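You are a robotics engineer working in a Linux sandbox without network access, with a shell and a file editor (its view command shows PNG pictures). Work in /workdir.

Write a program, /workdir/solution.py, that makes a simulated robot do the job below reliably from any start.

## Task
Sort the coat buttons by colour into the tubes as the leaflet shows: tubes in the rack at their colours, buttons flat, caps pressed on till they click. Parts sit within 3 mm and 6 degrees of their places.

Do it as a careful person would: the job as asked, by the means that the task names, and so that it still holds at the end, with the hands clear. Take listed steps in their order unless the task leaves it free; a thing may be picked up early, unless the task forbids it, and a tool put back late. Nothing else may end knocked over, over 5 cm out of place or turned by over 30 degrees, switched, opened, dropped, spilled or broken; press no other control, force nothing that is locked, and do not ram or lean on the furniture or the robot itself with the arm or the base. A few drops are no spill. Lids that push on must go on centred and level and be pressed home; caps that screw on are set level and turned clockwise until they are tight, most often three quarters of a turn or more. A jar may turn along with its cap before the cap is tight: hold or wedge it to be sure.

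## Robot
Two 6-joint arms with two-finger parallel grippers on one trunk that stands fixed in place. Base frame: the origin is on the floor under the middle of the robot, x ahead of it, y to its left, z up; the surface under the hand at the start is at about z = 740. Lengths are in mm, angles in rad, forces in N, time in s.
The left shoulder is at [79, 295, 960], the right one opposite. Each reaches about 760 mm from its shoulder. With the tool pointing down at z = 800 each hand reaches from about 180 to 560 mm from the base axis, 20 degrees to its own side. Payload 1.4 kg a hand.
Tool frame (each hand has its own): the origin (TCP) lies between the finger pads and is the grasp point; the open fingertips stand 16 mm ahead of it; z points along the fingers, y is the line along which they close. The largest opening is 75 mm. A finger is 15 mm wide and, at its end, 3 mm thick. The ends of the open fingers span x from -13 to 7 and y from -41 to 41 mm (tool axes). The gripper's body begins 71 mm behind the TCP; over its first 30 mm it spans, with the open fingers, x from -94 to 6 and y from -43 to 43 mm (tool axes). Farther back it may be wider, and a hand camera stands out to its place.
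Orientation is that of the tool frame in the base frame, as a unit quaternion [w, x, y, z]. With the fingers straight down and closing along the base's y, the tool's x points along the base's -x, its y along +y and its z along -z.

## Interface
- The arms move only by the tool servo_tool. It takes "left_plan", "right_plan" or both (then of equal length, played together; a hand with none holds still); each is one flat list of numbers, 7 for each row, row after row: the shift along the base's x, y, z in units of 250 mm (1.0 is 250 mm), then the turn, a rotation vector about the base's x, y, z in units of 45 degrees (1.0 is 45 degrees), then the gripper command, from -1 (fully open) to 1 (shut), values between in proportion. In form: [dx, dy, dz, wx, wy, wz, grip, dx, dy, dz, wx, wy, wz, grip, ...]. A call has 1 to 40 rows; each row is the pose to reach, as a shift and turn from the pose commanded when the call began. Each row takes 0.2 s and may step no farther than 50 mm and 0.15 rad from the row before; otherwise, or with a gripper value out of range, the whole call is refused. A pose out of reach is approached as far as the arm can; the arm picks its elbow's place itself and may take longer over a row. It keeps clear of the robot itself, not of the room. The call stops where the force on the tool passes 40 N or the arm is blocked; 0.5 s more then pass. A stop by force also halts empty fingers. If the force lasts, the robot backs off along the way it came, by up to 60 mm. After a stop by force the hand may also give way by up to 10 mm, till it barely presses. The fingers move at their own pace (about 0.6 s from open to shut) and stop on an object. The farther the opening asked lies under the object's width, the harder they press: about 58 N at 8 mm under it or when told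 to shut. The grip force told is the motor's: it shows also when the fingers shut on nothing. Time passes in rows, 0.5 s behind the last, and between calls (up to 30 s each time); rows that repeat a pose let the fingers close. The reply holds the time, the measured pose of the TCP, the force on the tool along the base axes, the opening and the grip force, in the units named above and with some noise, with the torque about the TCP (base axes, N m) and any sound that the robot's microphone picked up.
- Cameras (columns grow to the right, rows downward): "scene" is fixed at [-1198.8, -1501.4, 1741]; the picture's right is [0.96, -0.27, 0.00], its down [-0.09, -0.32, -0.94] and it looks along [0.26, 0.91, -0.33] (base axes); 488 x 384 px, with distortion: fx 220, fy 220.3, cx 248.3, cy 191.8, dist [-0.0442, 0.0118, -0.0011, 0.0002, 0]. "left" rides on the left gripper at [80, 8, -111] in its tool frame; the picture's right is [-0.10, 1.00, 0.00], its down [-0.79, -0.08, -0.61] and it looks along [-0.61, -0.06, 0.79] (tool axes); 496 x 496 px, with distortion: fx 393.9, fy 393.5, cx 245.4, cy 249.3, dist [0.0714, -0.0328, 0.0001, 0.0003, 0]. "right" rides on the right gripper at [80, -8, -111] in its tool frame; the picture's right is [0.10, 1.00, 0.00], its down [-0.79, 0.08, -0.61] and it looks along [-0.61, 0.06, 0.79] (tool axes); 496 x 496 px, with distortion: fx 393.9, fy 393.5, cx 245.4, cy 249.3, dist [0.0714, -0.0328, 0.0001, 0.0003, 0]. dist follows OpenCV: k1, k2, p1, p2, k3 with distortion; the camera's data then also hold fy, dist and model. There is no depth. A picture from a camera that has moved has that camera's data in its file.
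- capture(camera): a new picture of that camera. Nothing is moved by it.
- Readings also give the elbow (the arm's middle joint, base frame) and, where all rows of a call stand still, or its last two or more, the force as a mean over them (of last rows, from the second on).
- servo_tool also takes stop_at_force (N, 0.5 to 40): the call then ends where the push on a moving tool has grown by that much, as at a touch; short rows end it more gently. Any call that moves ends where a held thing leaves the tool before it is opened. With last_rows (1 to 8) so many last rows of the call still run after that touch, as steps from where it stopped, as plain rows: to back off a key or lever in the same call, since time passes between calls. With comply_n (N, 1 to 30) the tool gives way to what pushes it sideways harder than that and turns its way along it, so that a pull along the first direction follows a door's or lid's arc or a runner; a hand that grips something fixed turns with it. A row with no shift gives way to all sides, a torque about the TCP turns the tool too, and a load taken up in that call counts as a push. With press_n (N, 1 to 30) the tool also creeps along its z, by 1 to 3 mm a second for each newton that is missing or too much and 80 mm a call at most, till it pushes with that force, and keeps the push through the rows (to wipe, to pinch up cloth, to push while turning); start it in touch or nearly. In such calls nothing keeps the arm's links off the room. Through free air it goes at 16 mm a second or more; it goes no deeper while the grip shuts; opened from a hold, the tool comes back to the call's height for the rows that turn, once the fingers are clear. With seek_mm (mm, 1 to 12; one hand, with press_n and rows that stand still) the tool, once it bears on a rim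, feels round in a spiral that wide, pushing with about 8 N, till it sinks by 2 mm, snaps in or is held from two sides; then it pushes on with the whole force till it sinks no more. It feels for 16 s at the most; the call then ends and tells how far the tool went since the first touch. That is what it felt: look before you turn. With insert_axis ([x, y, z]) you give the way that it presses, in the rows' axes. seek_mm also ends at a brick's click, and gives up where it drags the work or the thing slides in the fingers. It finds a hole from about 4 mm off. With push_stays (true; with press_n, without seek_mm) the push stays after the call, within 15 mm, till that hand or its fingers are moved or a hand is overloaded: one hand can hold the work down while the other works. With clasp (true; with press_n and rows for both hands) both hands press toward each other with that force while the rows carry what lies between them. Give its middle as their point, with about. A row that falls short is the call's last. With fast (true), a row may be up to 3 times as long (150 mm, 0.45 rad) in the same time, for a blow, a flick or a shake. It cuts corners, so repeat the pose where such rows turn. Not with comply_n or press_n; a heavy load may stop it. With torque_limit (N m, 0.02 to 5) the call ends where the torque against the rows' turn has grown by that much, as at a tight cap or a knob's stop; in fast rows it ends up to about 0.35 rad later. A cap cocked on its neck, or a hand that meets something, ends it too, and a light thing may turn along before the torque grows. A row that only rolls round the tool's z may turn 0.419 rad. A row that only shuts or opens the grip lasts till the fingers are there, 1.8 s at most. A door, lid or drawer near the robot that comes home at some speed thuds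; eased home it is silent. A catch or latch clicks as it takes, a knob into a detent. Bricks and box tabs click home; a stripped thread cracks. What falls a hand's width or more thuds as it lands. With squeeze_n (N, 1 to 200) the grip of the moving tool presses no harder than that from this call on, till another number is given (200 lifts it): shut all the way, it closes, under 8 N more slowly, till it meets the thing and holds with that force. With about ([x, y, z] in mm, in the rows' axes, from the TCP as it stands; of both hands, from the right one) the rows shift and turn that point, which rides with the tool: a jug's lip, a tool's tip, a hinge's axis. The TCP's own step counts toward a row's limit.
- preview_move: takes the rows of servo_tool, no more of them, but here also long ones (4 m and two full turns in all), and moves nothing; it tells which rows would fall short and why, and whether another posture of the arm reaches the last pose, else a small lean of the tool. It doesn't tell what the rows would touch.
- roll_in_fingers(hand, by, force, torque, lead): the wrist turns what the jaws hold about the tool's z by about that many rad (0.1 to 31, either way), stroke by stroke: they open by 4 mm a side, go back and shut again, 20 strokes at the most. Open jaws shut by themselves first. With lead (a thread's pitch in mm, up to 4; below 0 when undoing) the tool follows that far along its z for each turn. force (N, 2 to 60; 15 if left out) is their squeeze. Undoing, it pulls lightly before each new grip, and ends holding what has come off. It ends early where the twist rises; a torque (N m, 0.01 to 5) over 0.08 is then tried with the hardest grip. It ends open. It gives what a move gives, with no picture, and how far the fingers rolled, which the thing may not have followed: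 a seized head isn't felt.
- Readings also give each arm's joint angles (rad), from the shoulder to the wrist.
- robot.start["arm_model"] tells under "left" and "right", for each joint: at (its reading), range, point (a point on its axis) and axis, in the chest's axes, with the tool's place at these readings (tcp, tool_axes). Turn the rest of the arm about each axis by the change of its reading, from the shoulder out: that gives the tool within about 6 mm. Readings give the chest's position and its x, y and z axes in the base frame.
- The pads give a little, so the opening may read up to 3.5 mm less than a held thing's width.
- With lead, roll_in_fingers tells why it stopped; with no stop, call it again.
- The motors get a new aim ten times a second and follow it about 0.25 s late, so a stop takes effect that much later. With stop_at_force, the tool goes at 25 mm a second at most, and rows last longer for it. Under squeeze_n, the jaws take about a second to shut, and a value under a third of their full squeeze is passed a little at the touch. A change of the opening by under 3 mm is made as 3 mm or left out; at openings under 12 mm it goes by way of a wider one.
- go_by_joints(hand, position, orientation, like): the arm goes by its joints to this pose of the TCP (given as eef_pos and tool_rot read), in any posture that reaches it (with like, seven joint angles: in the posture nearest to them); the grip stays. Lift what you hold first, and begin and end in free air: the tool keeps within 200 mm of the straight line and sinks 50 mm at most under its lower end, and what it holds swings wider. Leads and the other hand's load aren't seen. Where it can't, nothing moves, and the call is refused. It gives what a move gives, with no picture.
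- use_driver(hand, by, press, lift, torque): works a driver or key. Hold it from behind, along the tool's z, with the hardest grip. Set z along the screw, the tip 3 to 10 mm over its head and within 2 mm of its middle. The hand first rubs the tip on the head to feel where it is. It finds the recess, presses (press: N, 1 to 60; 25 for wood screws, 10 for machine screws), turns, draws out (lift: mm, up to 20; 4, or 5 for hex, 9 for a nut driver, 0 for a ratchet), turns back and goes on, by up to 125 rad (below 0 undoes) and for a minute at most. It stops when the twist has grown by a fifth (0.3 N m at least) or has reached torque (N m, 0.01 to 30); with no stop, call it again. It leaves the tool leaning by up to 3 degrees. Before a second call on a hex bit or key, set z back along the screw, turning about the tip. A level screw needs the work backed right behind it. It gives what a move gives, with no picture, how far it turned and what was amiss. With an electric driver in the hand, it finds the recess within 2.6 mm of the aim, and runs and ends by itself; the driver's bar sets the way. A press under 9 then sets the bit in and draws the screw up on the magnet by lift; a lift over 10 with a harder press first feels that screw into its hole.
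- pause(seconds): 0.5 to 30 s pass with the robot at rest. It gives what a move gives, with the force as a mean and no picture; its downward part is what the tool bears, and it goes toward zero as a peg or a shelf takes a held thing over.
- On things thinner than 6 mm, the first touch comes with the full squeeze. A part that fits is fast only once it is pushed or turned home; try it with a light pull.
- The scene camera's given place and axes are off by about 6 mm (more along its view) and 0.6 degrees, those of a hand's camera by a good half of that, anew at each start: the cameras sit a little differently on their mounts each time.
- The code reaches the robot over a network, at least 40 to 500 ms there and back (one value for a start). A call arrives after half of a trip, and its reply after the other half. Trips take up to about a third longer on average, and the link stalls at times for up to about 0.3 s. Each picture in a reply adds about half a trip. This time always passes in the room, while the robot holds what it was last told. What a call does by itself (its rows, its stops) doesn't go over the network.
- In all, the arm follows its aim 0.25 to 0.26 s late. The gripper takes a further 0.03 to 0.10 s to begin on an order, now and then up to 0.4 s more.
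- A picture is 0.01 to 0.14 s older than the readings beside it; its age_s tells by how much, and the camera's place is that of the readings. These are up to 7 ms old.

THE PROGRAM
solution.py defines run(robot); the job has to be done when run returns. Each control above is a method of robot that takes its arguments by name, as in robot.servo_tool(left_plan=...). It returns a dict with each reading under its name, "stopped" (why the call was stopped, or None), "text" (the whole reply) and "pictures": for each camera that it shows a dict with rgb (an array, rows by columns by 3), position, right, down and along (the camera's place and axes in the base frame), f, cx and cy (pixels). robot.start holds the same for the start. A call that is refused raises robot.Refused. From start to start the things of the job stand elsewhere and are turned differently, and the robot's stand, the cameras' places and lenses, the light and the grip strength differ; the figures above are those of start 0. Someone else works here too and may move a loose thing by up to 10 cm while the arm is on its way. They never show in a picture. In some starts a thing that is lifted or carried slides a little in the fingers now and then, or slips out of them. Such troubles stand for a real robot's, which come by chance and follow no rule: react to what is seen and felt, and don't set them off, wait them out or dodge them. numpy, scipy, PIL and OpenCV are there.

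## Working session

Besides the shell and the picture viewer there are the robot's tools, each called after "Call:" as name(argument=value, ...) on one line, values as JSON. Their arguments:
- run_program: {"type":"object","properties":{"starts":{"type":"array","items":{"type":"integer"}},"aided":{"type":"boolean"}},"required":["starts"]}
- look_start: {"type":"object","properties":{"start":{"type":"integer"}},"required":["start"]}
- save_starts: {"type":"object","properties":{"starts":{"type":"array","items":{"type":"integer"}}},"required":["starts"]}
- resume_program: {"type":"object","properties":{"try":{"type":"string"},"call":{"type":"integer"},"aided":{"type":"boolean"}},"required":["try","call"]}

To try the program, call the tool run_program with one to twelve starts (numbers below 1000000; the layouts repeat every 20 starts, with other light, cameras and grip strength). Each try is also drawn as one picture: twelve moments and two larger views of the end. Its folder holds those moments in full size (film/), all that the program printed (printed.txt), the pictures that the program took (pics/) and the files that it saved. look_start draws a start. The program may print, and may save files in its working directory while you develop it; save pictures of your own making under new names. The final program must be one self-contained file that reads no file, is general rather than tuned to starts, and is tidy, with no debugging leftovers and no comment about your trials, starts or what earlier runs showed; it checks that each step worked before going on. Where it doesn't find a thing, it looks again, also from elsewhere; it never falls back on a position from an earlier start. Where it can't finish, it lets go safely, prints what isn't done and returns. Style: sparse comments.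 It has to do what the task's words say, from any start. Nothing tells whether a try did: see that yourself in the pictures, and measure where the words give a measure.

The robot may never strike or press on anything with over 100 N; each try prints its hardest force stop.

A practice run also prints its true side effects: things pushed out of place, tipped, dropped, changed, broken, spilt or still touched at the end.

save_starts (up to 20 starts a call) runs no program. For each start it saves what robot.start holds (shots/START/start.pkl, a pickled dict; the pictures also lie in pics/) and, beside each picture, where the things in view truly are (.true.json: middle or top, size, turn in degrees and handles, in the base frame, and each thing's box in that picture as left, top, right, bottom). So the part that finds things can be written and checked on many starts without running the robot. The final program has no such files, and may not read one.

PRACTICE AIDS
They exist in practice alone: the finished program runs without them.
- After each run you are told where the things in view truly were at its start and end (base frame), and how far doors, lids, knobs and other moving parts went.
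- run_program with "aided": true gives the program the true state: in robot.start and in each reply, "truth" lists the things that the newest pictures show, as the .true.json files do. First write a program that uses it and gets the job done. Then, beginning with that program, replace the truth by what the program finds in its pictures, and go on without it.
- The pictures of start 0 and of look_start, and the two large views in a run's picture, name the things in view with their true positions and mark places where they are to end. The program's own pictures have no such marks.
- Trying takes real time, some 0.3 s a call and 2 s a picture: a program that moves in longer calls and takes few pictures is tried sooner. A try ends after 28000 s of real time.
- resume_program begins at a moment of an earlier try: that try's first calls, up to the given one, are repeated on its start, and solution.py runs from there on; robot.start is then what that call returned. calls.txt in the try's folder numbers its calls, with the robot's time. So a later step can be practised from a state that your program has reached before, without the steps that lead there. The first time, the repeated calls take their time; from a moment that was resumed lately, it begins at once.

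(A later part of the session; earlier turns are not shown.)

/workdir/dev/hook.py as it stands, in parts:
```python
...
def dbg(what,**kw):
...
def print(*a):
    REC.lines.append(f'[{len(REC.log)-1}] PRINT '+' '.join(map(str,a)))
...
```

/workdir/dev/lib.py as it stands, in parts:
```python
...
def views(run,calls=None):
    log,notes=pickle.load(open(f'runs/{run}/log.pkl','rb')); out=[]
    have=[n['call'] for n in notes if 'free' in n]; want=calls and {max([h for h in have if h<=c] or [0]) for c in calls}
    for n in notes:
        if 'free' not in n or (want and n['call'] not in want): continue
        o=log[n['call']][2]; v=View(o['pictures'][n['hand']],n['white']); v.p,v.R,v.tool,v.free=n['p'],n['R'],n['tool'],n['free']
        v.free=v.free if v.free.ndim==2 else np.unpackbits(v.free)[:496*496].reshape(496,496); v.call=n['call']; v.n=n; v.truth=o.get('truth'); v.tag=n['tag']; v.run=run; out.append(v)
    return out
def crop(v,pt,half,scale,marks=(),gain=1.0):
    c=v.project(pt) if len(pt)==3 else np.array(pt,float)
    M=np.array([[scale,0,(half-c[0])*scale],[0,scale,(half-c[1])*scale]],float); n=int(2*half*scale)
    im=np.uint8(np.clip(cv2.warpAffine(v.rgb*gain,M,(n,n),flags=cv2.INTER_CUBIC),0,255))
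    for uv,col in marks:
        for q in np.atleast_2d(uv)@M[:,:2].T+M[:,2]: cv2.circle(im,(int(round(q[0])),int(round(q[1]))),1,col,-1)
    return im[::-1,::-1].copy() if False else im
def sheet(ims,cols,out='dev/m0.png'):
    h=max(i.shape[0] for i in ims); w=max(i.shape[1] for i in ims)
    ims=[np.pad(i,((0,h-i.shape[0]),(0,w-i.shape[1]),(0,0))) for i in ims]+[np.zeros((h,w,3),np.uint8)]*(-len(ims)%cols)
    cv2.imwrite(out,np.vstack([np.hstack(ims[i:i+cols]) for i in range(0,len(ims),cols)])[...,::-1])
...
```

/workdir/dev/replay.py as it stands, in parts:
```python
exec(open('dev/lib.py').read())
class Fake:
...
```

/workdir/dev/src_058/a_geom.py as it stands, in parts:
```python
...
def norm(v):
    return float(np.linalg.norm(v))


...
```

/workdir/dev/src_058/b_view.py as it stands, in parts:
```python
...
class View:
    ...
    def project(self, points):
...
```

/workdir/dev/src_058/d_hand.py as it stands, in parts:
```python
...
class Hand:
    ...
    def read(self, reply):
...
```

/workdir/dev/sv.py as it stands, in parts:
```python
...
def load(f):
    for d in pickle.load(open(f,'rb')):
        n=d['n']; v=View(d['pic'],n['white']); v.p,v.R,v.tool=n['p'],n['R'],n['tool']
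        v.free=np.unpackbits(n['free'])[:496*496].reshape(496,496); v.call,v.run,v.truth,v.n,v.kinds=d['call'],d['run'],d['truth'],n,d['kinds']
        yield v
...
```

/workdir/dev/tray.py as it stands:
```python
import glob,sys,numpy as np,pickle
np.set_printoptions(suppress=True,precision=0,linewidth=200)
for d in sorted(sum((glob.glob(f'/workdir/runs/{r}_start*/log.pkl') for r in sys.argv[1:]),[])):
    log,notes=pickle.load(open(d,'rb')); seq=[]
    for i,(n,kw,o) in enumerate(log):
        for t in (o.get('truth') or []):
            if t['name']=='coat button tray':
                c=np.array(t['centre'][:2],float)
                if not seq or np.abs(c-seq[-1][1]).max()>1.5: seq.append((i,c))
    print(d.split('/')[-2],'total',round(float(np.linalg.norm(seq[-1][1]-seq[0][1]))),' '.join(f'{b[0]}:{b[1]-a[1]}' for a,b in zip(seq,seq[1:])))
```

Call:
run_program(starts=[532,52,38,57,526,538], aided=true)

```text
start 532: the program ran to its end; ended at 1280 s after 1252 calls; force stops 0; side effects: none; picture: runs/062_start532/film.png
truly, at the start (base frame, mm): tube rack middle [469.0, -7.0, 752.0], turned 167.0 degrees; blue-banded tube middle [457.0, -265.0, 763.0], turned -88.0 degrees; coat button middle [405.0, 265.0, 747.0], turned -40.0 degrees; coat button middle [489.0, 205.0, 747.0], turned -91.0 degrees; coat button middle [340.0, 160.0, 747.0], turned -92.0 degrees; yellow-banded tube middle [313.0, -270.0, 763.0], turned -88.0 degrees; coat button middle [525.0, 260.0, 747.0], turned -48.0 degrees; coat button middle [458.0, 149.0, 747.0], turned -12.0 degrees; coat button middle [351.0, 271.0, 747.0], turned -38.0 degrees; coat button middle [430.0, 210.0, 747.0], turned -49.0 degrees; coat button middle [511.0, 147.0, 747.0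], turned -50.0 degrees; cream-banded tube middle [385.0, -268.0, 763.0], turned -88.0 degrees; coat button middle [467.0, 263.0, 747.0], turned -73.0 degrees; coat button middle [399.0, 152.0, 747.0], turned -94.0 degrees; tube cap middle [387.0, -339.0, 751.0], turned -88.0 degrees; tube cap middle [531.0, -334.0, 751.0], turned -88.0 degrees
truly, at the end (base frame, mm): tube rack middle [469.0, -7.0, 752.0], turned 167.0 degrees; pink-banded tube middle [435.0, -6.0, 771.0], turned -52.0 degrees; coat button middle [435.0, -6.0, 759.0], turned -73.0 degrees; coat button middle [437.0, -7.0, 765.0], turned -74.0 degrees; coat button middle [437.0, -6.0, 771.0], turned -72.0 degrees; cream-banded tube middle [372.0, 9.0, 771.0], turned -49.0 degrees; coat button middle [371.0, 8.0, 759.0], turned -114.0 degrees; coat button middle [370.0, 9.0, 765.0], turned -116.0 degrees; tube cap middle [565.0, -35.0, 788.0], turned -53.0 degrees; coat button tray middle [432.0, 208.0, 746.0], turned -95.0 degrees; tube tray middle [422.0, -303.0, 746.0], turned -88.0 degrees

start 52: the program ran to its end; ended at 1191 s after 1233 calls; force stops 0; side effects: none; picture: runs/062_start52/film.png
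truly, at the start (base frame, mm): tube rack middle [469.0, -7.0, 752.0], turned 167.0 degrees; blue-banded tube middle [457.0, -265.0, 763.0], turned -88.0 degrees; coat button middle [405.0, 265.0, 747.0], turned -40.0 degrees; coat button middle [489.0, 205.0, 747.0], turned -91.0 degrees; yellow-banded tube middle [313.0, -270.0, 763.0], turned -88.0 degrees; coat button middle [458.0, 149.0, 747.0], turned -12.0 degrees; pink-banded tube middle [529.0, -263.0, 763.0], turned -88.0 degrees; coat button middle [351.0, 271.0, 747.0], turned -38.0 degrees; coat button middle [430.0, 210.0, 747.0], turned -49.0 degrees; coat button middle [511.0, 147.0, 747.0], turned -50.0 degrees; cream-banded tube middle [385.0, -268.0, 763.0], turned -88.0 degrees; coat button middle [467.0, 263.0, 747.0], turned -73.0 degrees; tube cap middle [387.0, -339.0, 751.0], turned -88.0 degrees; tube cap middle [531.0, -334.0, 751.0], turned -88.0 degrees; tube cap middle [315.0, -341.0, 751.0], turned -88.0 degrees; tube cap middle [459.0, -336.0, 751.0], turned -88.0 degrees
truly, at the end (base frame, mm): tube rack middle [393.0, -3.0, 752.0], turned 167.0 degrees; blue-banded tube middle [488.0, -31.0, 771.0], turned -63.0 degrees; yellow-banded tube middle [424.0, -16.0, 771.0], turned -57.0 degrees; coat button middle [423.0, -15.0, 759.0], turned -77.0 degrees; coat button middle [423.0, -15.0, 771.0], turned -32.0 degrees; pink-banded tube middle [360.0, -1.0, 771.0], turned -47.0 degrees; coat button middle [360.0, 0.0, 759.0], turned -72.0 degrees; coat button middle [359.0, -2.0, 765.0], turned -81.0 degrees; coat button middle [359.0, -1.0, 771.0], turned -75.0 degrees; cream-banded tube middle [296.0, 13.0, 771.0], turned -43.0 degrees; coat button middle [296.0, 14.0, 759.0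], turned -114.0 degrees; tube cap middle [488.0, -31.0, 788.0], turned -49.0 degrees; tube cap middle [424.0, -16.0, 788.0], turned -47.0 degrees; tube cap middle [360.0, -1.0, 788.0], turned -34.0 degrees; tube cap middle [296.0, 13.0, 788.0], turned -31.0 degrees; coat button tray middle [431.0, 206.0, 746.0], turned -95.0 degrees

start 38: the program ran to its end; ended at 1648 s after 1406 calls; force stops 0; side effects: none; picture: runs/062_start38/film.png
truly, at the start (base frame, mm): tube rack middle [485.0, -85.0, 752.0], turned -139.0 degrees; blue-banded tube middle [497.0, -357.0, 763.0], turned -112.0 degrees; coat button middle [426.0, 220.0, 747.0], turned -38.0 degrees; coat button middle [511.0, 162.0, 747.0], turned -89.0 degrees; yellow-banded tube middle [364.0, -303.0, 763.0], turned -112.0 degrees; coat button middle [395.0, 165.0, 747.0], turned -51.0 degrees; pink-banded tube middle [564.0, -384.0, 763.0], turned -112.0 degrees; coat button middle [372.0, 224.0, 747.0], turned -37.0 degrees; coat button middle [452.0, 165.0, 747.0], turned -47.0 degrees; coat button middle [535.0, 104.0, 747.0], turned -49.0 degrees; cream-banded tube middle [430.0, -330.0, 763.0], turned -112.0 degrees; tube cap middle [404.0, -396.0, 751.0], turned -112.0 degrees; tube cap middle [537.0, -450.0, 751.0], turned -112.0 degrees; tube cap middle [337.0, -369.0, 751.0], turned -112.0 degrees; tube cap middle [470.0, -423.0, 751.0], turned -112.0 degrees; tube tray middle [450.0, -377.0, 746.0], turned -112.0 degrees
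truly, at the end (base frame, mm): tube rack middle [485.0, -85.0, 752.0], turned -139.0 degrees; pink-banded tube middle [463.0, -112.0, 771.0], turned -76.0 degrees; coat button middle [463.0, -111.0, 759.0], turned -76.0 degrees; coat button middle [463.0, -112.0, 765.0], turned -76.0 degrees; coat button middle [464.0, -111.0, 771.0], turned -82.0 degrees; cream-banded tube middle [414.0, -155.0, 771.0], turned -86.0 degrees; coat button middle [414.0, -156.0, 765.0], turned -108.0 degrees; coat button middle [413.0, -155.0, 759.0], turned -119.0 degrees; tube cap middle [564.0, -24.0, 788.0], turned -66.0 degrees; tube cap middle [513.0, -68.0, 788.0], turned -67.0 degrees; tube cap middle [463.0, -112.0, 788.0], turned -72.0 degrees; tube cap middle [414.0, -155.0, 788.0], turned -72.0 degrees; coat button tray middle [459.0, 161.0, 746.0], turned -92.0 degrees; tube tray middle [450.0, -377.0, 746.0], turned -112.0 degrees

start 57: the program ran to its end; ended at 2252 s after 1898 calls; force stops 0; side effects: none; picture: runs/062_start57/film.png
truly, at the start (base frame, mm): tube rack middle [509.0, 59.0, 752.0], turned 107.0 degrees; coat button middle [406.0, 387.0, 747.0], turned -32.0 degrees; coat button middle [356.0, 274.0, 747.0], turned -84.0 degrees; yellow-banded tube middle [429.0, -172.0, 763.0], turned -93.0 degrees; coat button middle [525.0, 399.0, 747.0], turned -40.0 degrees; coat button middle [382.0, 330.0, 747.0], turned -45.0 degrees; coat button middle [475.0, 280.0, 747.0], turned -4.0 degrees; coat button middle [352.0, 385.0, 747.0], turned -30.0 degrees; coat button middle [438.0, 336.0, 747.0], turned -41.0 degrees; coat button middle [528.0, 285.0, 747.0], turned -42.0 degrees; cream-banded tube middle [501.0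, -175.0, 763.0], turned -93.0 degrees; coat button middle [468.0, 394.0, 747.0], turned -65.0 degrees; coat button middle [416.0, 274.0, 747.0], turned -86.0 degrees; tube cap middle [642.0, -253.0, 751.0], turned -93.0 degrees; tube cap middle [426.0, -243.0, 751.0], turned -93.0 degrees; tube cap middle [570.0, -250.0, 751.0], turned -93.0 degrees
truly, at the end (base frame, mm): tube rack middle [509.0, 59.0, 752.0], turned 107.0 degrees; coat button middle [642.0, 49.0, 751.0], turned 100.0 degrees; yellow-banded tube middle [514.0, 25.0, 771.0], turned -72.0 degrees; coat button middle [513.0, 25.0, 771.0], turned -85.0 degrees; coat button middle [514.0, 25.0, 759.0], turned -113.0 degrees; coat button middle [514.0, 24.0, 765.0], turned -49.0 degrees; pink-banded tube middle [493.0, 90.0, 771.0], turned -60.0 degrees; coat button middle [492.0, 90.0, 771.0], turned -77.0 degrees; coat button middle [494.0, 90.0, 765.0], turned -71.0 degrees; coat button middle [494.0, 90.0, 759.0], turned -64.0 degrees; cream-banded tube middle [475.0, 152.0, 771.0], turned -20.0 degrees; coat button middle [474.0, 153.0, 765.0], turned -101.0 degrees; coat button middle [474.0, 151.0, 759.0], turned -100.0 degrees; tube cap middle [514.0, 25.0, 788.0], turned -61.0 degrees; tube cap middle [493.0, 90.0, 788.0], turned -59.0 degrees; tube cap middle [475.0, 152.0, 788.0], turned -12.0 degrees

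start 526: the program ran to its end; ended at 1485 s after 1161 calls; force stops 0; side effects: none; picture: runs/062_start526/film.png
truly, at the start (base frame, mm): tube rack middle [380.0, -101.0, 752.0], turned -27.0 degrees; blue-banded tube middle [564.0, -367.0, 763.0], turned -106.0 degrees; coat button middle [395.0, 235.0, 747.0], turned -55.0 degrees; coat button middle [460.0, 156.0, 747.0], turned -106.0 degrees; yellow-banded tube middle [425.0, -328.0, 763.0], turned -106.0 degrees; coat button middle [509.0, 199.0, 747.0], turned -63.0 degrees; coat button middle [350.0, 192.0, 747.0], turned -68.0 degrees; coat button middle [416.0, 110.0, 747.0], turned -27.0 degrees; coat button middle [345.0, 255.0, 747.0], turned -53.0 degrees; coat button middle [405.0, 175.0, 747.0], turned -64.0 degrees; coat button middle [467.0, 94.0, 747.0], turned -65.0 degrees; cream-banded tube middle [495.0, -347.0, 763.0], turned -106.0 degrees; coat button middle [454.0, 217.0, 747.0], turned -88.0 degrees; coat button middle [360.0, 128.0, 747.0], turned -109.0 degrees; tube cap middle [476.0, -416.0, 751.0], turned -106.0 degrees; tube cap middle [614.0, -454.0, 751.0], turned -106.0 degrees
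truly, at the end (base frame, mm): tube rack middle [380.0, -101.0, 752.0], turned -27.0 degrees; coat button middle [470.0, -141.0, 759.0], turned -153.0 degrees; tube cap middle [471.0, -140.0, 788.0], turned -62.0 degrees; coat button tray middle [417.0, 174.0, 746.0], turned -111.0 degrees; tube tray middle [520.0, -392.0, 746.0], turned -106.0 degrees

start 538: the program ran to its end; ended at 1429 s after 1287 calls; force stops 0; side effects: none; picture: runs/062_start538/film.png
truly, at the start (base frame, mm): tube rack middle [485.0, -85.0, 752.0], turned -139.0 degrees; blue-banded tube middle [497.0, -357.0, 763.0], turned -112.0 degrees; coat button middle [426.0, 220.0, 747.0], turned -38.0 degrees; coat button middle [511.0, 162.0, 747.0], turned -89.0 degrees; yellow-banded tube middle [364.0, -303.0, 763.0], turned -112.0 degrees; coat button middle [395.0, 165.0, 747.0], turned -51.0 degrees; coat button middle [482.0, 105.0, 747.0], turned -11.0 degrees; pink-banded tube middle [564.0, -384.0, 763.0], turned -112.0 degrees; coat button middle [372.0, 224.0, 747.0], turned -37.0 degrees; coat button middle [452.0, 165.0, 747.0], turned -47.0 degrees; coat button middle [535.0, 104.0, 747.0], turned -49.0 degrees; cream-banded tube middle [430.0, -330.0, 763.0], turned -112.0 degrees; coat button middle [488.0, 219.0, 747.0], turned -71.0 degrees; coat button middle [423.0, 106.0, 747.0], turned -92.0 degrees; tube cap middle [404.0, -396.0, 751.0], turned -112.0 degrees; tube cap middle [537.0, -450.0, 751.0], turned -112.0 degrees
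truly, at the end (base frame, mm): tube rack middle [485.0, -85.0, 752.0], turned -139.0 degrees; pink-banded tube middle [464.0, -111.0, 771.0], turned -76.0 degrees; coat button middle [464.0, -110.0, 759.0], turned -79.0 degrees; coat button middle [463.0, -111.0, 771.0], turned -75.0 degrees; coat button middle [464.0, -110.0, 765.0], turned -76.0 degrees; cream-banded tube middle [414.0, -155.0, 771.0], turned -82.0 degrees; coat button middle [413.0, -154.0, 765.0], turned -101.0 degrees; coat button middle [414.0, -156.0, 759.0], turned -118.0 degrees; tube cap middle [564.0, -25.0, 788.0], turned -67.0 degrees; tube cap middle [513.0, -69.0, 788.0], turned -66.0 degrees; tube cap middle [464.0, -111.0, 788.0], turned -71.0 degrees; coat button tray middle [472.0, 157.0, 746.0], turned -93.0 degrees; tube tray middle [450.0, -377.0, 746.0], turned -112.0 degrees
```

```bash
cd /workdir && cp dev/final_059.py solution.py; for s in 532 52 38 57 526 538; do echo == $s; grep "PRINT\|relay" runs/062_start$s/dbg.txt | cut -c1-110 | uniq -f1 -c; done; python3 dev/nohold.py 62 | cut -c1-200; python3 dev/tray.py 062; grep -n -B16 -A14 "SLIP" runs/062_start57/dbg.txt | cut -c1-170 | head -70
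```

```text
== 532
      2 [347] relay 34 [300.0 -70.0 740.0]
      1 [1252] PRINT Done.
== 52
      1 [338] PRINT Trouble: the blue button can't be set down level as it is held
      1 [338] PRINT Trouble: the blue button is not in its tube
      1 [1233] PRINT Done.
== 38
      2 [324] relay 30 [300.0   0.0 740.0]
      2 [516] PRINT Trouble: the fingers did not get hold of the blue button
      1 [612] PRINT Trouble: the blue button slipped out of the fingers
      1 [617] PRINT Trouble: the blue button is not in its tube
      1 [1406] PRINT Done.
== 57
      1 [255] relay 32 [300.0   0.0 740.0]
      1 [502] PRINT Trouble: the blue button slipped out of the fingers
      1 [506] PRINT Trouble: the blue button is not in its tube
      7 [582] PRINT Trouble: no loose blue button is to be seen within reach
      1 [1070] PRINT Trouble: the fingers did not get hold of the yellow button
      1 [1659] relay 32 [290.0   0.0 740.0]
      2 [1821] PRINT Trouble: no loose blue button is to be seen within reach
      1 [1898] PRINT Not done: the blue tube has 2 of its 3 buttons; the blue cap has not clicked
== 526
      1 [549] PRINT Trouble: the fingers did not get hold of the yellow button
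      1 [700] PRINT Trouble: the pink button slipped out of the fingers
      1 [765] relay 32 [320.0  40.0 740.0]
      1 [1161] PRINT Done.
== 538
      1 [1287] PRINT Done.
77 4
062_start38 [489] r p 23 sw 0.0 z 742.4 sink [2.8 1.4 1.3 1.2 1. ] [-0.2 -0.3] 3.3 rest [-1.2  0.3 -0.1] gm [2.9 0.2 3.1 0. ] 1
062_start38 [518] r p 23 sw 0.6 z 742.0 sink [ 3.2  1.1 -0.9 -1.8 -1.8] [-0.7  0.4] 3.1 rest [1.1 0.6 0.2] gm [ 1.1  0.3  2.7 12. ] 2
062_start526 [526] l p 9 sw 0.0 z 740.6 sink [-0.6 -2.4 -3.3 -3.4 -3.5] [-0.5 -0.1] 4.5 rest [-1.4 -0.4 -0.4] gm [ 1.7 -0.1  4.   0. ] 1
062_start57 [1043] l p 16 sw 0.0 z 743.8 sink [ 3.6  1.1  0.4  0.2 -0. ] [-0.1  0.3] 4.4 rest [-0.3 -0.   0.5] gm [ 2.3 -0.1  4.7  0. ] 1
-20 5 16 fail 0 regrip 0 lies [-4.1 -1.1  2. ] [1.1 0.6 0.6] jump [ 0.1 -0.   0.3] [0.9 0.2 0.6]
5 15 16 fail 1 regrip 2 lies [-2.5 -0.8  2. ] [1.5 0.7 0.7] jump [ 0.   0.1 -0. ] [0.9 0.3 0.7]
15 22 13 fail 1 regrip 3 lies [-2.3 -0.7  1.9] [1.2 0.6 0.5] jump [-0.1 -0.1  0.2] [0.8 0.2 0.6]
22 27 23 fail 2 regrip 3 lies [-1.5 -0.7  1.9] [1.3 0.5 0.5] jump [0.2 0.1 0.2] [1.6 0.4 0.6]
27 60 9 fail 0 regrip 2 lies [-2.6 -0.   2. ] [1.2 1.  0.6] jump [0.4 0.1 0.1] [0.5 0.2 0.4]
062_start38 total 7 367:[ 2. -1.] 726:[ 2. -1.] 800:[ 0. -2.] 1192:[2. 1.]
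062_start52 total 0 
062_start526 total 12 424:[2. 0.] 623:[ 4. -1.] 678:[6. 0.]
062_start532 total 0 
062_start538 total 19 347:[11. -3.] 641:[ 3. -1.] 737:[ 4. -2.]
062_start57 total 8 437:[5. 0.] 1220:[3. 1.]
132-[466]     sink 7.6 5.8 1.1 1.9 2.2 0.1 -0.0 -0.4 -0.7 -0.6 -0.9 -0.9 -1.1 -1.3 -1.7 | xy [0.7 0.9] worst [1.7 1.8] N 3.1
133-[468]   held [-0.2 -0.3  0.0]
134-[468]   aim off [-0.5  0.5 -0.4]
135-[471]   count 2 [-1.2 31.6] attempt 0
136-[471]   TRUTH tube 532 -38 771 t0; button 533 -37 759 t0; button 533 -37 765 t0
137-[473] pick blue button left pitch 28 swing 0.0
138-[476]   see blue button blue [-1.8 -1.3  0.0] z 744.3
139-[481]   see blue button blue [-0.4  0.1  0.0] z 744.3
140-[491]     sink 6.8 4.1 3.8 2.1 0.3 -0.8 -1.1 -1.3 | xy [0.7 0.2] worst [0.7 0.6] N 3.6
141-[491]   floor -1.3
142-[492]   see blue button blue [ 0.8 -0.4  0.0] z 743.0
143-[496]   rest [-0.5  0.3 -0.6] [-0.5  0.3 -0.6]
144-[497]   grip miss [-0.4  0.5 -0.5] width 26.6
145-[498]   lies x -2.5 z -0.8 clearance 1.4
146-[501] STOP stopped in row 11 (left hand): the held thing left the tool; the commanded pose is now the measured one
147-[501] OUT []
148:[502] SLIP at [508.4  25.2 859.0]
149-[502] PRINT Trouble: the blue button slipped out of the fingers
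150-[506]   count 3 [30.7 -0.7] attempt 1
151-[506]   TRUTH tube 532 -38 771 t0; button 533 -37 759 t0; button 533 -37 765 t0
152-[506] PRINT Trouble: the blue button is not in its tube
153-[530] loose pib7 532 280, crb4 422 270, yeb5 390 325, pib5 446 331, yeb6 481 275, pib4 361 381, yeb7 533 393, crb6 476 388
154-[556] loose pib7 532 280, crb4 422 270, yeb5 390 325, pib5 446 331, yeb6 481 275, pib4 361 381, yeb7 533 393, crb6 476 388
155-[559]   stray blue button [525.4 -47.1 763.3] False
156-[562]   stray blue button [526.5 -47.6 763.2] False
157-[582] PRINT Trouble: no loose blue button is to be seen within reach
158-[607] loose pib7 532 279, crb4 422 269, yeb5 390 324, pib5 447 330, yeb6 481 274, pib4 362 380, yeb6 533 392, crb6 477 388
159-[633] loose pib7 532 279, crb4 422 269, yeb5 390 324, pib5 447 330, yeb6 481 274, pib4 362 380, yeb6 533 392, crb6 477 388
160-[636]   stray blue button [524.4 -47.6 763.5] False
161-[639]   stray blue button [526.1 -48.3 764.0] False
162-[643]   stray cream button [506.0  16.6 764.1] False
```

```bash
cd /workdir && cat > /tmp/m.py <<'E'
exec(open('dev/lib.py').read())
V=views('062_start57',list(range(503,584))); t=np.array([642.,49,751]); ims=[]
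for v in V:
    uv=v.project(t); tr=[x for x in (v.truth or []) if x['name']=='coat button' and x['centre'][0]>600]
    if 10<uv[0]<486 and 10<uv[1]<486 and ((t-v.p)@v.R)[2]>0:
        print(v.call,uv.round(),round(norm(v.p-t)),[(x['centre'],x['tilt']) for x in tr])
        im=crop(v,t,60,2.2); cv2.putText(im,str(v.call),(2,14),0,.5,(255,0,0),1); ims.append(im)
print([x for v in V for x in (v.truth or []) if x['name']=='leaflet'][:1])
sheet(ims,6)
E
python3 /tmp/m.py
```

```text
508 [ 98. 376.] 630 [([642.0, 49.0, 751.0], 135)]
510 [130. 283.] 595 [([642.0, 49.0, 751.0], 135)]
512 [ 58. 301.] 642 [([642.0, 49.0, 751.0], 135)]
514 [ 62. 222.] 553 [([642.0, 49.0, 751.0], 135)]
516 [161. 429.] 603 []
518 [194. 236.] 521 [([642.0, 49.0, 751.0], 135)]
520 [ 42. 167.] 438 [([642.0, 49.0, 751.0], 135)]
528 [386. 298.] 556 [([642.0, 49.0, 751.0], 135)]
530 [353. 201.] 474 [([642.0, 49.0, 751.0], 135)]
533 [468. 380.] 688 [([642.0, 49.0, 751.0], 135)]
535 [436. 289.] 644 [([642.0, 49.0, 751.0], 135)]
541 [400. 431.] 648 [([642.0, 49.0, 751.0], 135)]
543 [372. 245.] 565 [([642.0, 49.0, 751.0], 135)]
553 [174. 332.] 589 [([642.0, 49.0, 751.0], 135)]
556 [216. 230.] 500 [([642.0, 49.0, 751.0], 135)]
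559 [366. 225.] 306 [([642.0, 49.0, 751.0], 135)]
562 [179. 221.] 313 [([642.0, 49.0, 751.0], 135)]
570 [319. 216.] 302 [([642.0, 49.0, 751.0], 135)]
573 [418. 202.] 300 [([642.0, 49.0, 751.0], 135)]
576 [221. 235.] 318 [([642.0, 49.0, 751.0], 135)]
579 [346. 260.] 349 [([642.0, 49.0, 751.0], 135)]
582 [122. 249.] 342 [([642.0, 49.0, 751.0], 135)]
[{'name': 'leaflet', 'centre': [742.0, 111.0, 873.0], 'size': [420.0, 193.0, 265.0], 'yaw': -89.0, 'tilt': 0, 'foot_top_z': [740.0, 1005.0]}]
```

View /workdir/dev/m0.png

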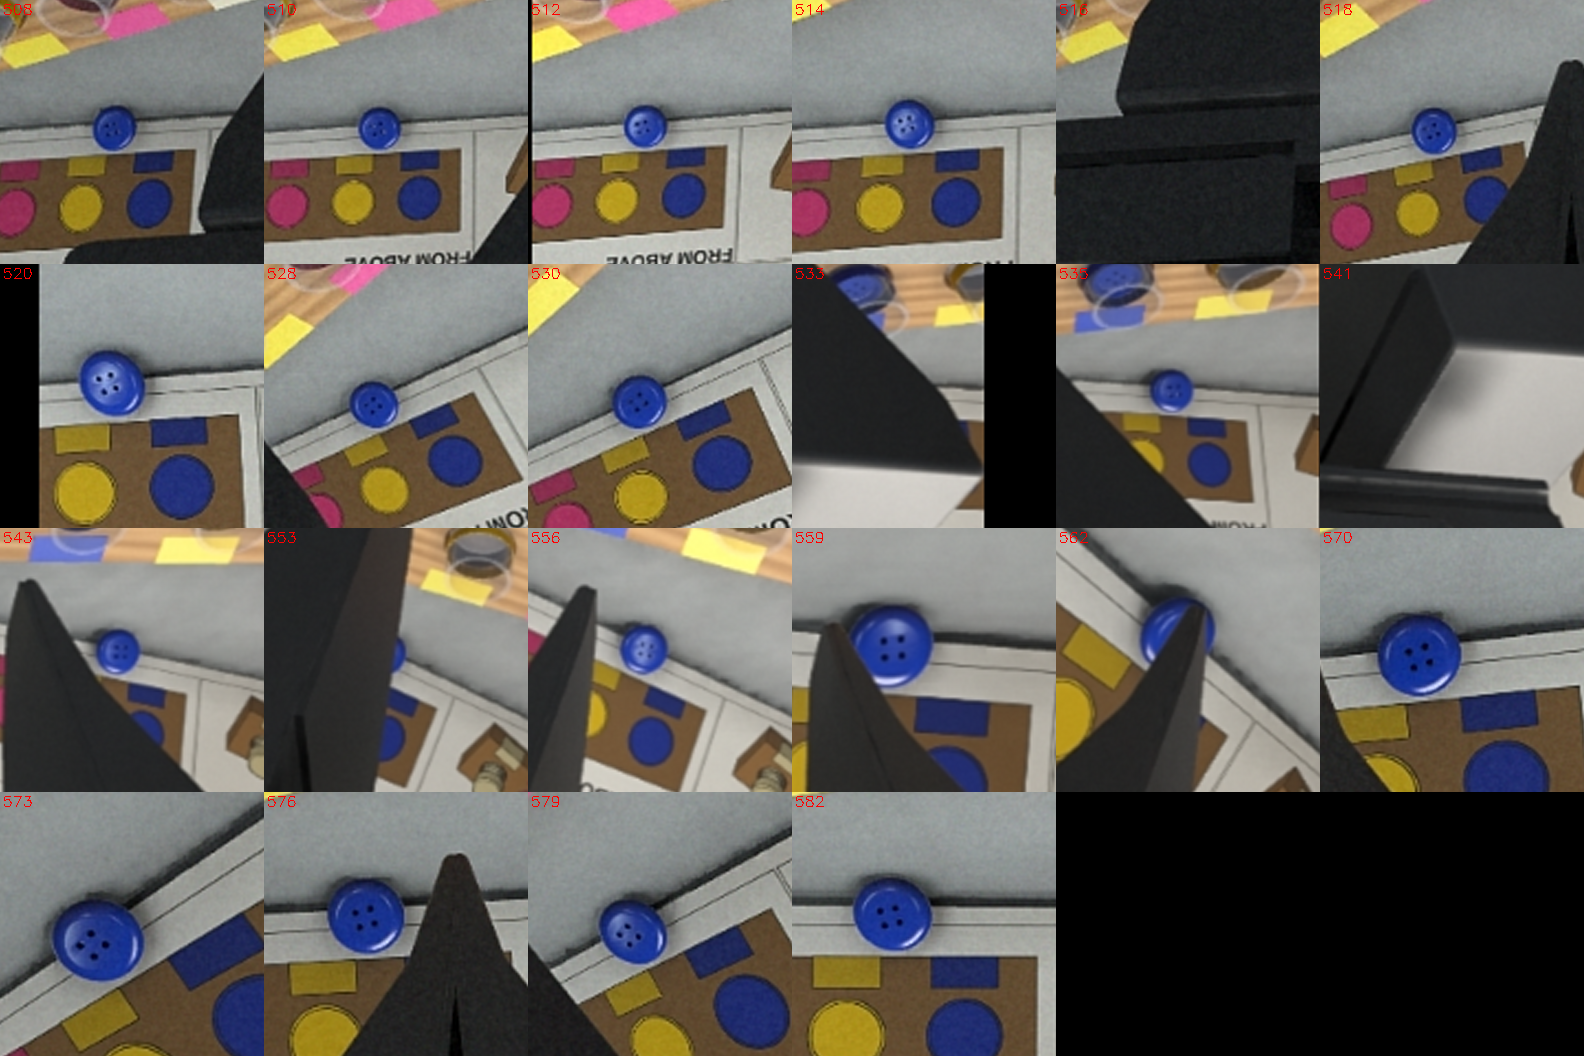

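```bash
cd /workdir && cat > dev/after.py <<'E'
import glob,re,sys,numpy as np,pickle,os
n=0
for f in sorted(glob.glob('/workdir/runs/0[2-9]*_start*/dbg.txt')):
    run=f.split('/')[-2]
    if int(run[:3])<28: continue
    n+=1; L=open(f).read().split('\n'); ev=[]
    for a,b in zip(L,L[1:]):
        m=re.match(r'\[(\d+)\] SLIP at \[(.*?)\]',a)
        if m and 'button' in b and float(m[2].split()[2])>822: ev.append((int(m[1]),m[2]))
    if not ev: continue
    log,_=pickle.load(open(f.replace('dbg.txt','log.pkl'),'rb'))
    for c,at in ev:
        B=lambda a,b:{(tuple(int(x) for x in t['centre']),t['tilt']) for _,_,o in log[a:b] for t in (o.get('truth') or []) if t['name']=='coat button'}
        old=B(0,c); new=[b for b in B(c+2,c+70) if all(np.abs(np.subtract(b[0],o[0])).max()>4 for o in old) and b[0][2]<800]
        print(run,c,'at',at,'->',sorted(new)[:3])
print(n,'runs')
E
python3 dev/after.py
```

```text
044_start126 43 at 199.2 454.3 983.3 -> [((310, 46, 754), 89), ((310, 46, 754), 90), ((310, 46, 758), 89)]
045_start126 49 at 199.0 454.3 983.7 -> [((310, 48, 754), 89), ((310, 48, 789), 89), ((311, 46, 759), 89)]
050_start7 1840 at 269.8  24.5 827.9 -> []
050_start7 3127 at 358.1 105.1 828.1 -> []
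058_start34 845 at 424.1 -70.9 860.0 -> []
062_start57 502 at 508.4  25.2 859.0 -> []
82 runs
```

```bash
cd /workdir && grep -A6 "  floor" runs/062_start532/dbg.txt | grep -v "held\|aim\|^--" | cut -c1-100 | head -36; echo; sed -n '/^\[489\]/,/^\[617\]/p' runs/062_start38/dbg.txt | grep -v "held\|sink" | cut -c1-110 | head -40
```

```text
[282]   floor 1.6
[283]   see blue button blue [-2.4 -1.9  0.0] z 745.3
[291]   rest [-1.2  0.4  0.4] [-1.2  0.4  0.2]
[292]   grip miss [-0.4  0.5  0.5] width 26.5
[293]   lies x -2.7 z 0.4 clearance 2.4
[295]   rest [-1.1 -0.1  0.6] [-1.0  0.1  0.7]
[296]   grip miss [-0.8  0.2  0.9] width 26.5
[362]   floor -0.6
[363]   see blue button blue [ 0.6 -0.3  0.0] z 743.0
[371]   rest [ 0.0 -0.4 -0.3] [ 0.3  0.1 -0.5]
[372]   grip miss [ 1.6 -0.1 -0.5] width 26.4
[373]   lies x -2.5 z -1.7 clearance 1.4
[386]     sink 10.9 6.0 4.4 3.6 0.7 0.2 -0.1 -0.4 | xy [ 0.3 -0.6] worst [0.5 0.6] N 4.6
[393] pick blue button right pitch 25 swing 0.0
[410]   floor -0.2
[411]   see blue button blue [-0.1 -0.1  0.0] z 739.9
[416]   rest [-0.9 -0.0 -0.4] [-0.9  0.0 -0.4]
[417]   grip miss [0.9 0.0 0.7] width 26.7
[418]   lies x 0.1 z -0.8 clearance 2.5
[465]   floor -1.1
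[466]   see blue button blue [0.4 0.2 0.0] z 742.7
[473]   rest [-1.0  0.3 -0.1] [-1.1  0.3 -0.1]
[474]   grip miss [-2.2  0.2  0.2] width 26.4
[475]   lies x -5.5 z -1.1 clearance 2.1
[489]     sink 10.7 9.3 7.4 5.4 4.4 2.1 0.2 -0.2 -0.3 | xy [-0.4  0.1] worst [0.6 0.1] N 4.6
[495] pick blue button right pitch 25 swing 0.0
[511]   floor -0.6
[512]   see blue button blue [-0.3  1.9  0.0] z 739.4
[518]   rest [0.3 0.6 0.2] [0.2 0.6 0.1]
[519]   grip miss [-2.2  0.4 -0.6] width 26.7
[520]   lies x -2.8 z -0.8 clearance 1.3
[594]   floor -0.7
[595]   see yellow button yellow [ 0.5 -0.3  0.0] z 742.9
[600]   rest [-0.5 -0.1 -0.7] [-0.5 -0.1 -0.6]
[601]   grip miss [ 0.4  0.3 -0.4] width 26.4
[602]   lies x -0.6 z -1.6 clearance 1.5

[489] pick blue button right pitch 23 swing 0.0
[492]   see blue button blue [2.4 3.9 0.0] z 740.0
[496]   see blue button blue [-0.6  0.0  0.0] z 740.0
[506]   floor 1.0
[507]   see blue button blue [-2.1 -3.6  0.0] z 742.4
[513]   rest [-1.3  0.6 -0.2] [-1.2  0.3 -0.1]
[514]   grip miss [2.9 0.2 3.1] width 0.0
[516] PRINT Trouble: the fingers did not get hold of the blue button
[518] pick blue button right pitch 23 swing 0.6
[522]   see blue button blue [8.0 6.6 0.0] z 742.9
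[526]   see blue button blue [ 0.2 -1.3  0.0] z 742.9
[534]   floor -1.8
[535]   see blue button blue [-0.2  0.2  0.0] z 742.0
[539]   rest [ 0.6 -1.4  0.1] [ 0.7 -1.4  0.1]
[540]   grip miss [ 1.6 -1.7  0.6] width 26.5
[541]   lies x 0.4 z -1.0 clearance 2.5
[545]   rest [1.1 0.6 0.1] [1.1 0.6 0.2]
[546] OUT []
[546]   grip miss [1.1 0.3 2.7] width 12.0
[548] PRINT Trouble: the fingers did not get hold of the blue button
[550] pick blue button right pitch 23 swing 1.2
[555]   holes 0.01
[555]   see blue button GONE
[580] loose pib6 365 223, crb4 418 105, crb8 482 219, yeb8 539 219, yeb4 389 164, pib6 446 165, yeb5 477 105, 
[583] pick blue button right pitch 23 swing 0.0
[586]   see blue button blue [-0.1 -2.6  0.0] z 743.5
[590]   see blue button blue [-0.4 -1.4  0.0] z 743.5
[601]   floor -2.3
[602]   see blue button blue [0.5 1.0 0.0] z 741.6
[608]   rest [-1.4 -0.6 -0.3] [-1.3 -0.4 -0.2]
[609]   grip miss [-1.2 -0.5 -0.2] width 26.2
[610]   lies x -2.7 z -0.5 clearance 1.7
[611] OUT []
[612] SLIP at [302.3  32.1 798.5]
[612] PRINT Trouble: the blue button slipped out of the fingers
[617]   count 3 [39.9 -0.3] attempt 1
```

```bash
cd /workdir && cp -r src dev/src_063 && python3 dev/final.py && cp solution.py dev/final_063.py && diff dev/final_059.py solution.py; python3 -c "import solution"
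```

```text
once: ['__str__']
attrs never read: set()
lines 1845 long []
1243c1243
<         """A bare place on the table that these hands reach with these pitches, or None."""
---
>         """A bare place on the table that each of these hands reaches with one of its pitches, or None."""
1249c1249
<             spots.sort(key=lambda t: max(norm(t - h.chain.shoulder) for h, _ in legs))
---
>             spots.sort(key=lambda t: max(norm(t - h.chain.shoulder) for h, *_ in legs))
1251c1251,1252
<                 if all(any(self.approaches(h, t + UP * height, pitch, elbow)) for h, pitch in legs):
---
>                 if all(any(any(self.approaches(h, t + UP * height, pitch, elbow)) for pitch in pitches)
>                        for h, *pitches in legs):
1352c1353,1354
<         part.t[2] = floor
---
>         # Fingers that shut too high ride over the button, so further tries go lower.
>         part.t[2] = floor - 0.5 * (self.failures[self.put_button, part.colour] % 4)
1418,1419c1420,1422
<             if legs and pitch > 0.1 + max(least for _, least in legs):
<                 spot = self.free_spot(legs)
---
>             needed = max(least for _, least in legs) if legs else np.inf
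>             if pitch > 0.1 + needed:
>                 spot = self.free_spot([(hand, *np.unique(np.linspace(least, needed, 3))) for hand, least in legs])
1832c1835
<         for patience in (5, 7):
---
>         for patience in (8, 10):
```

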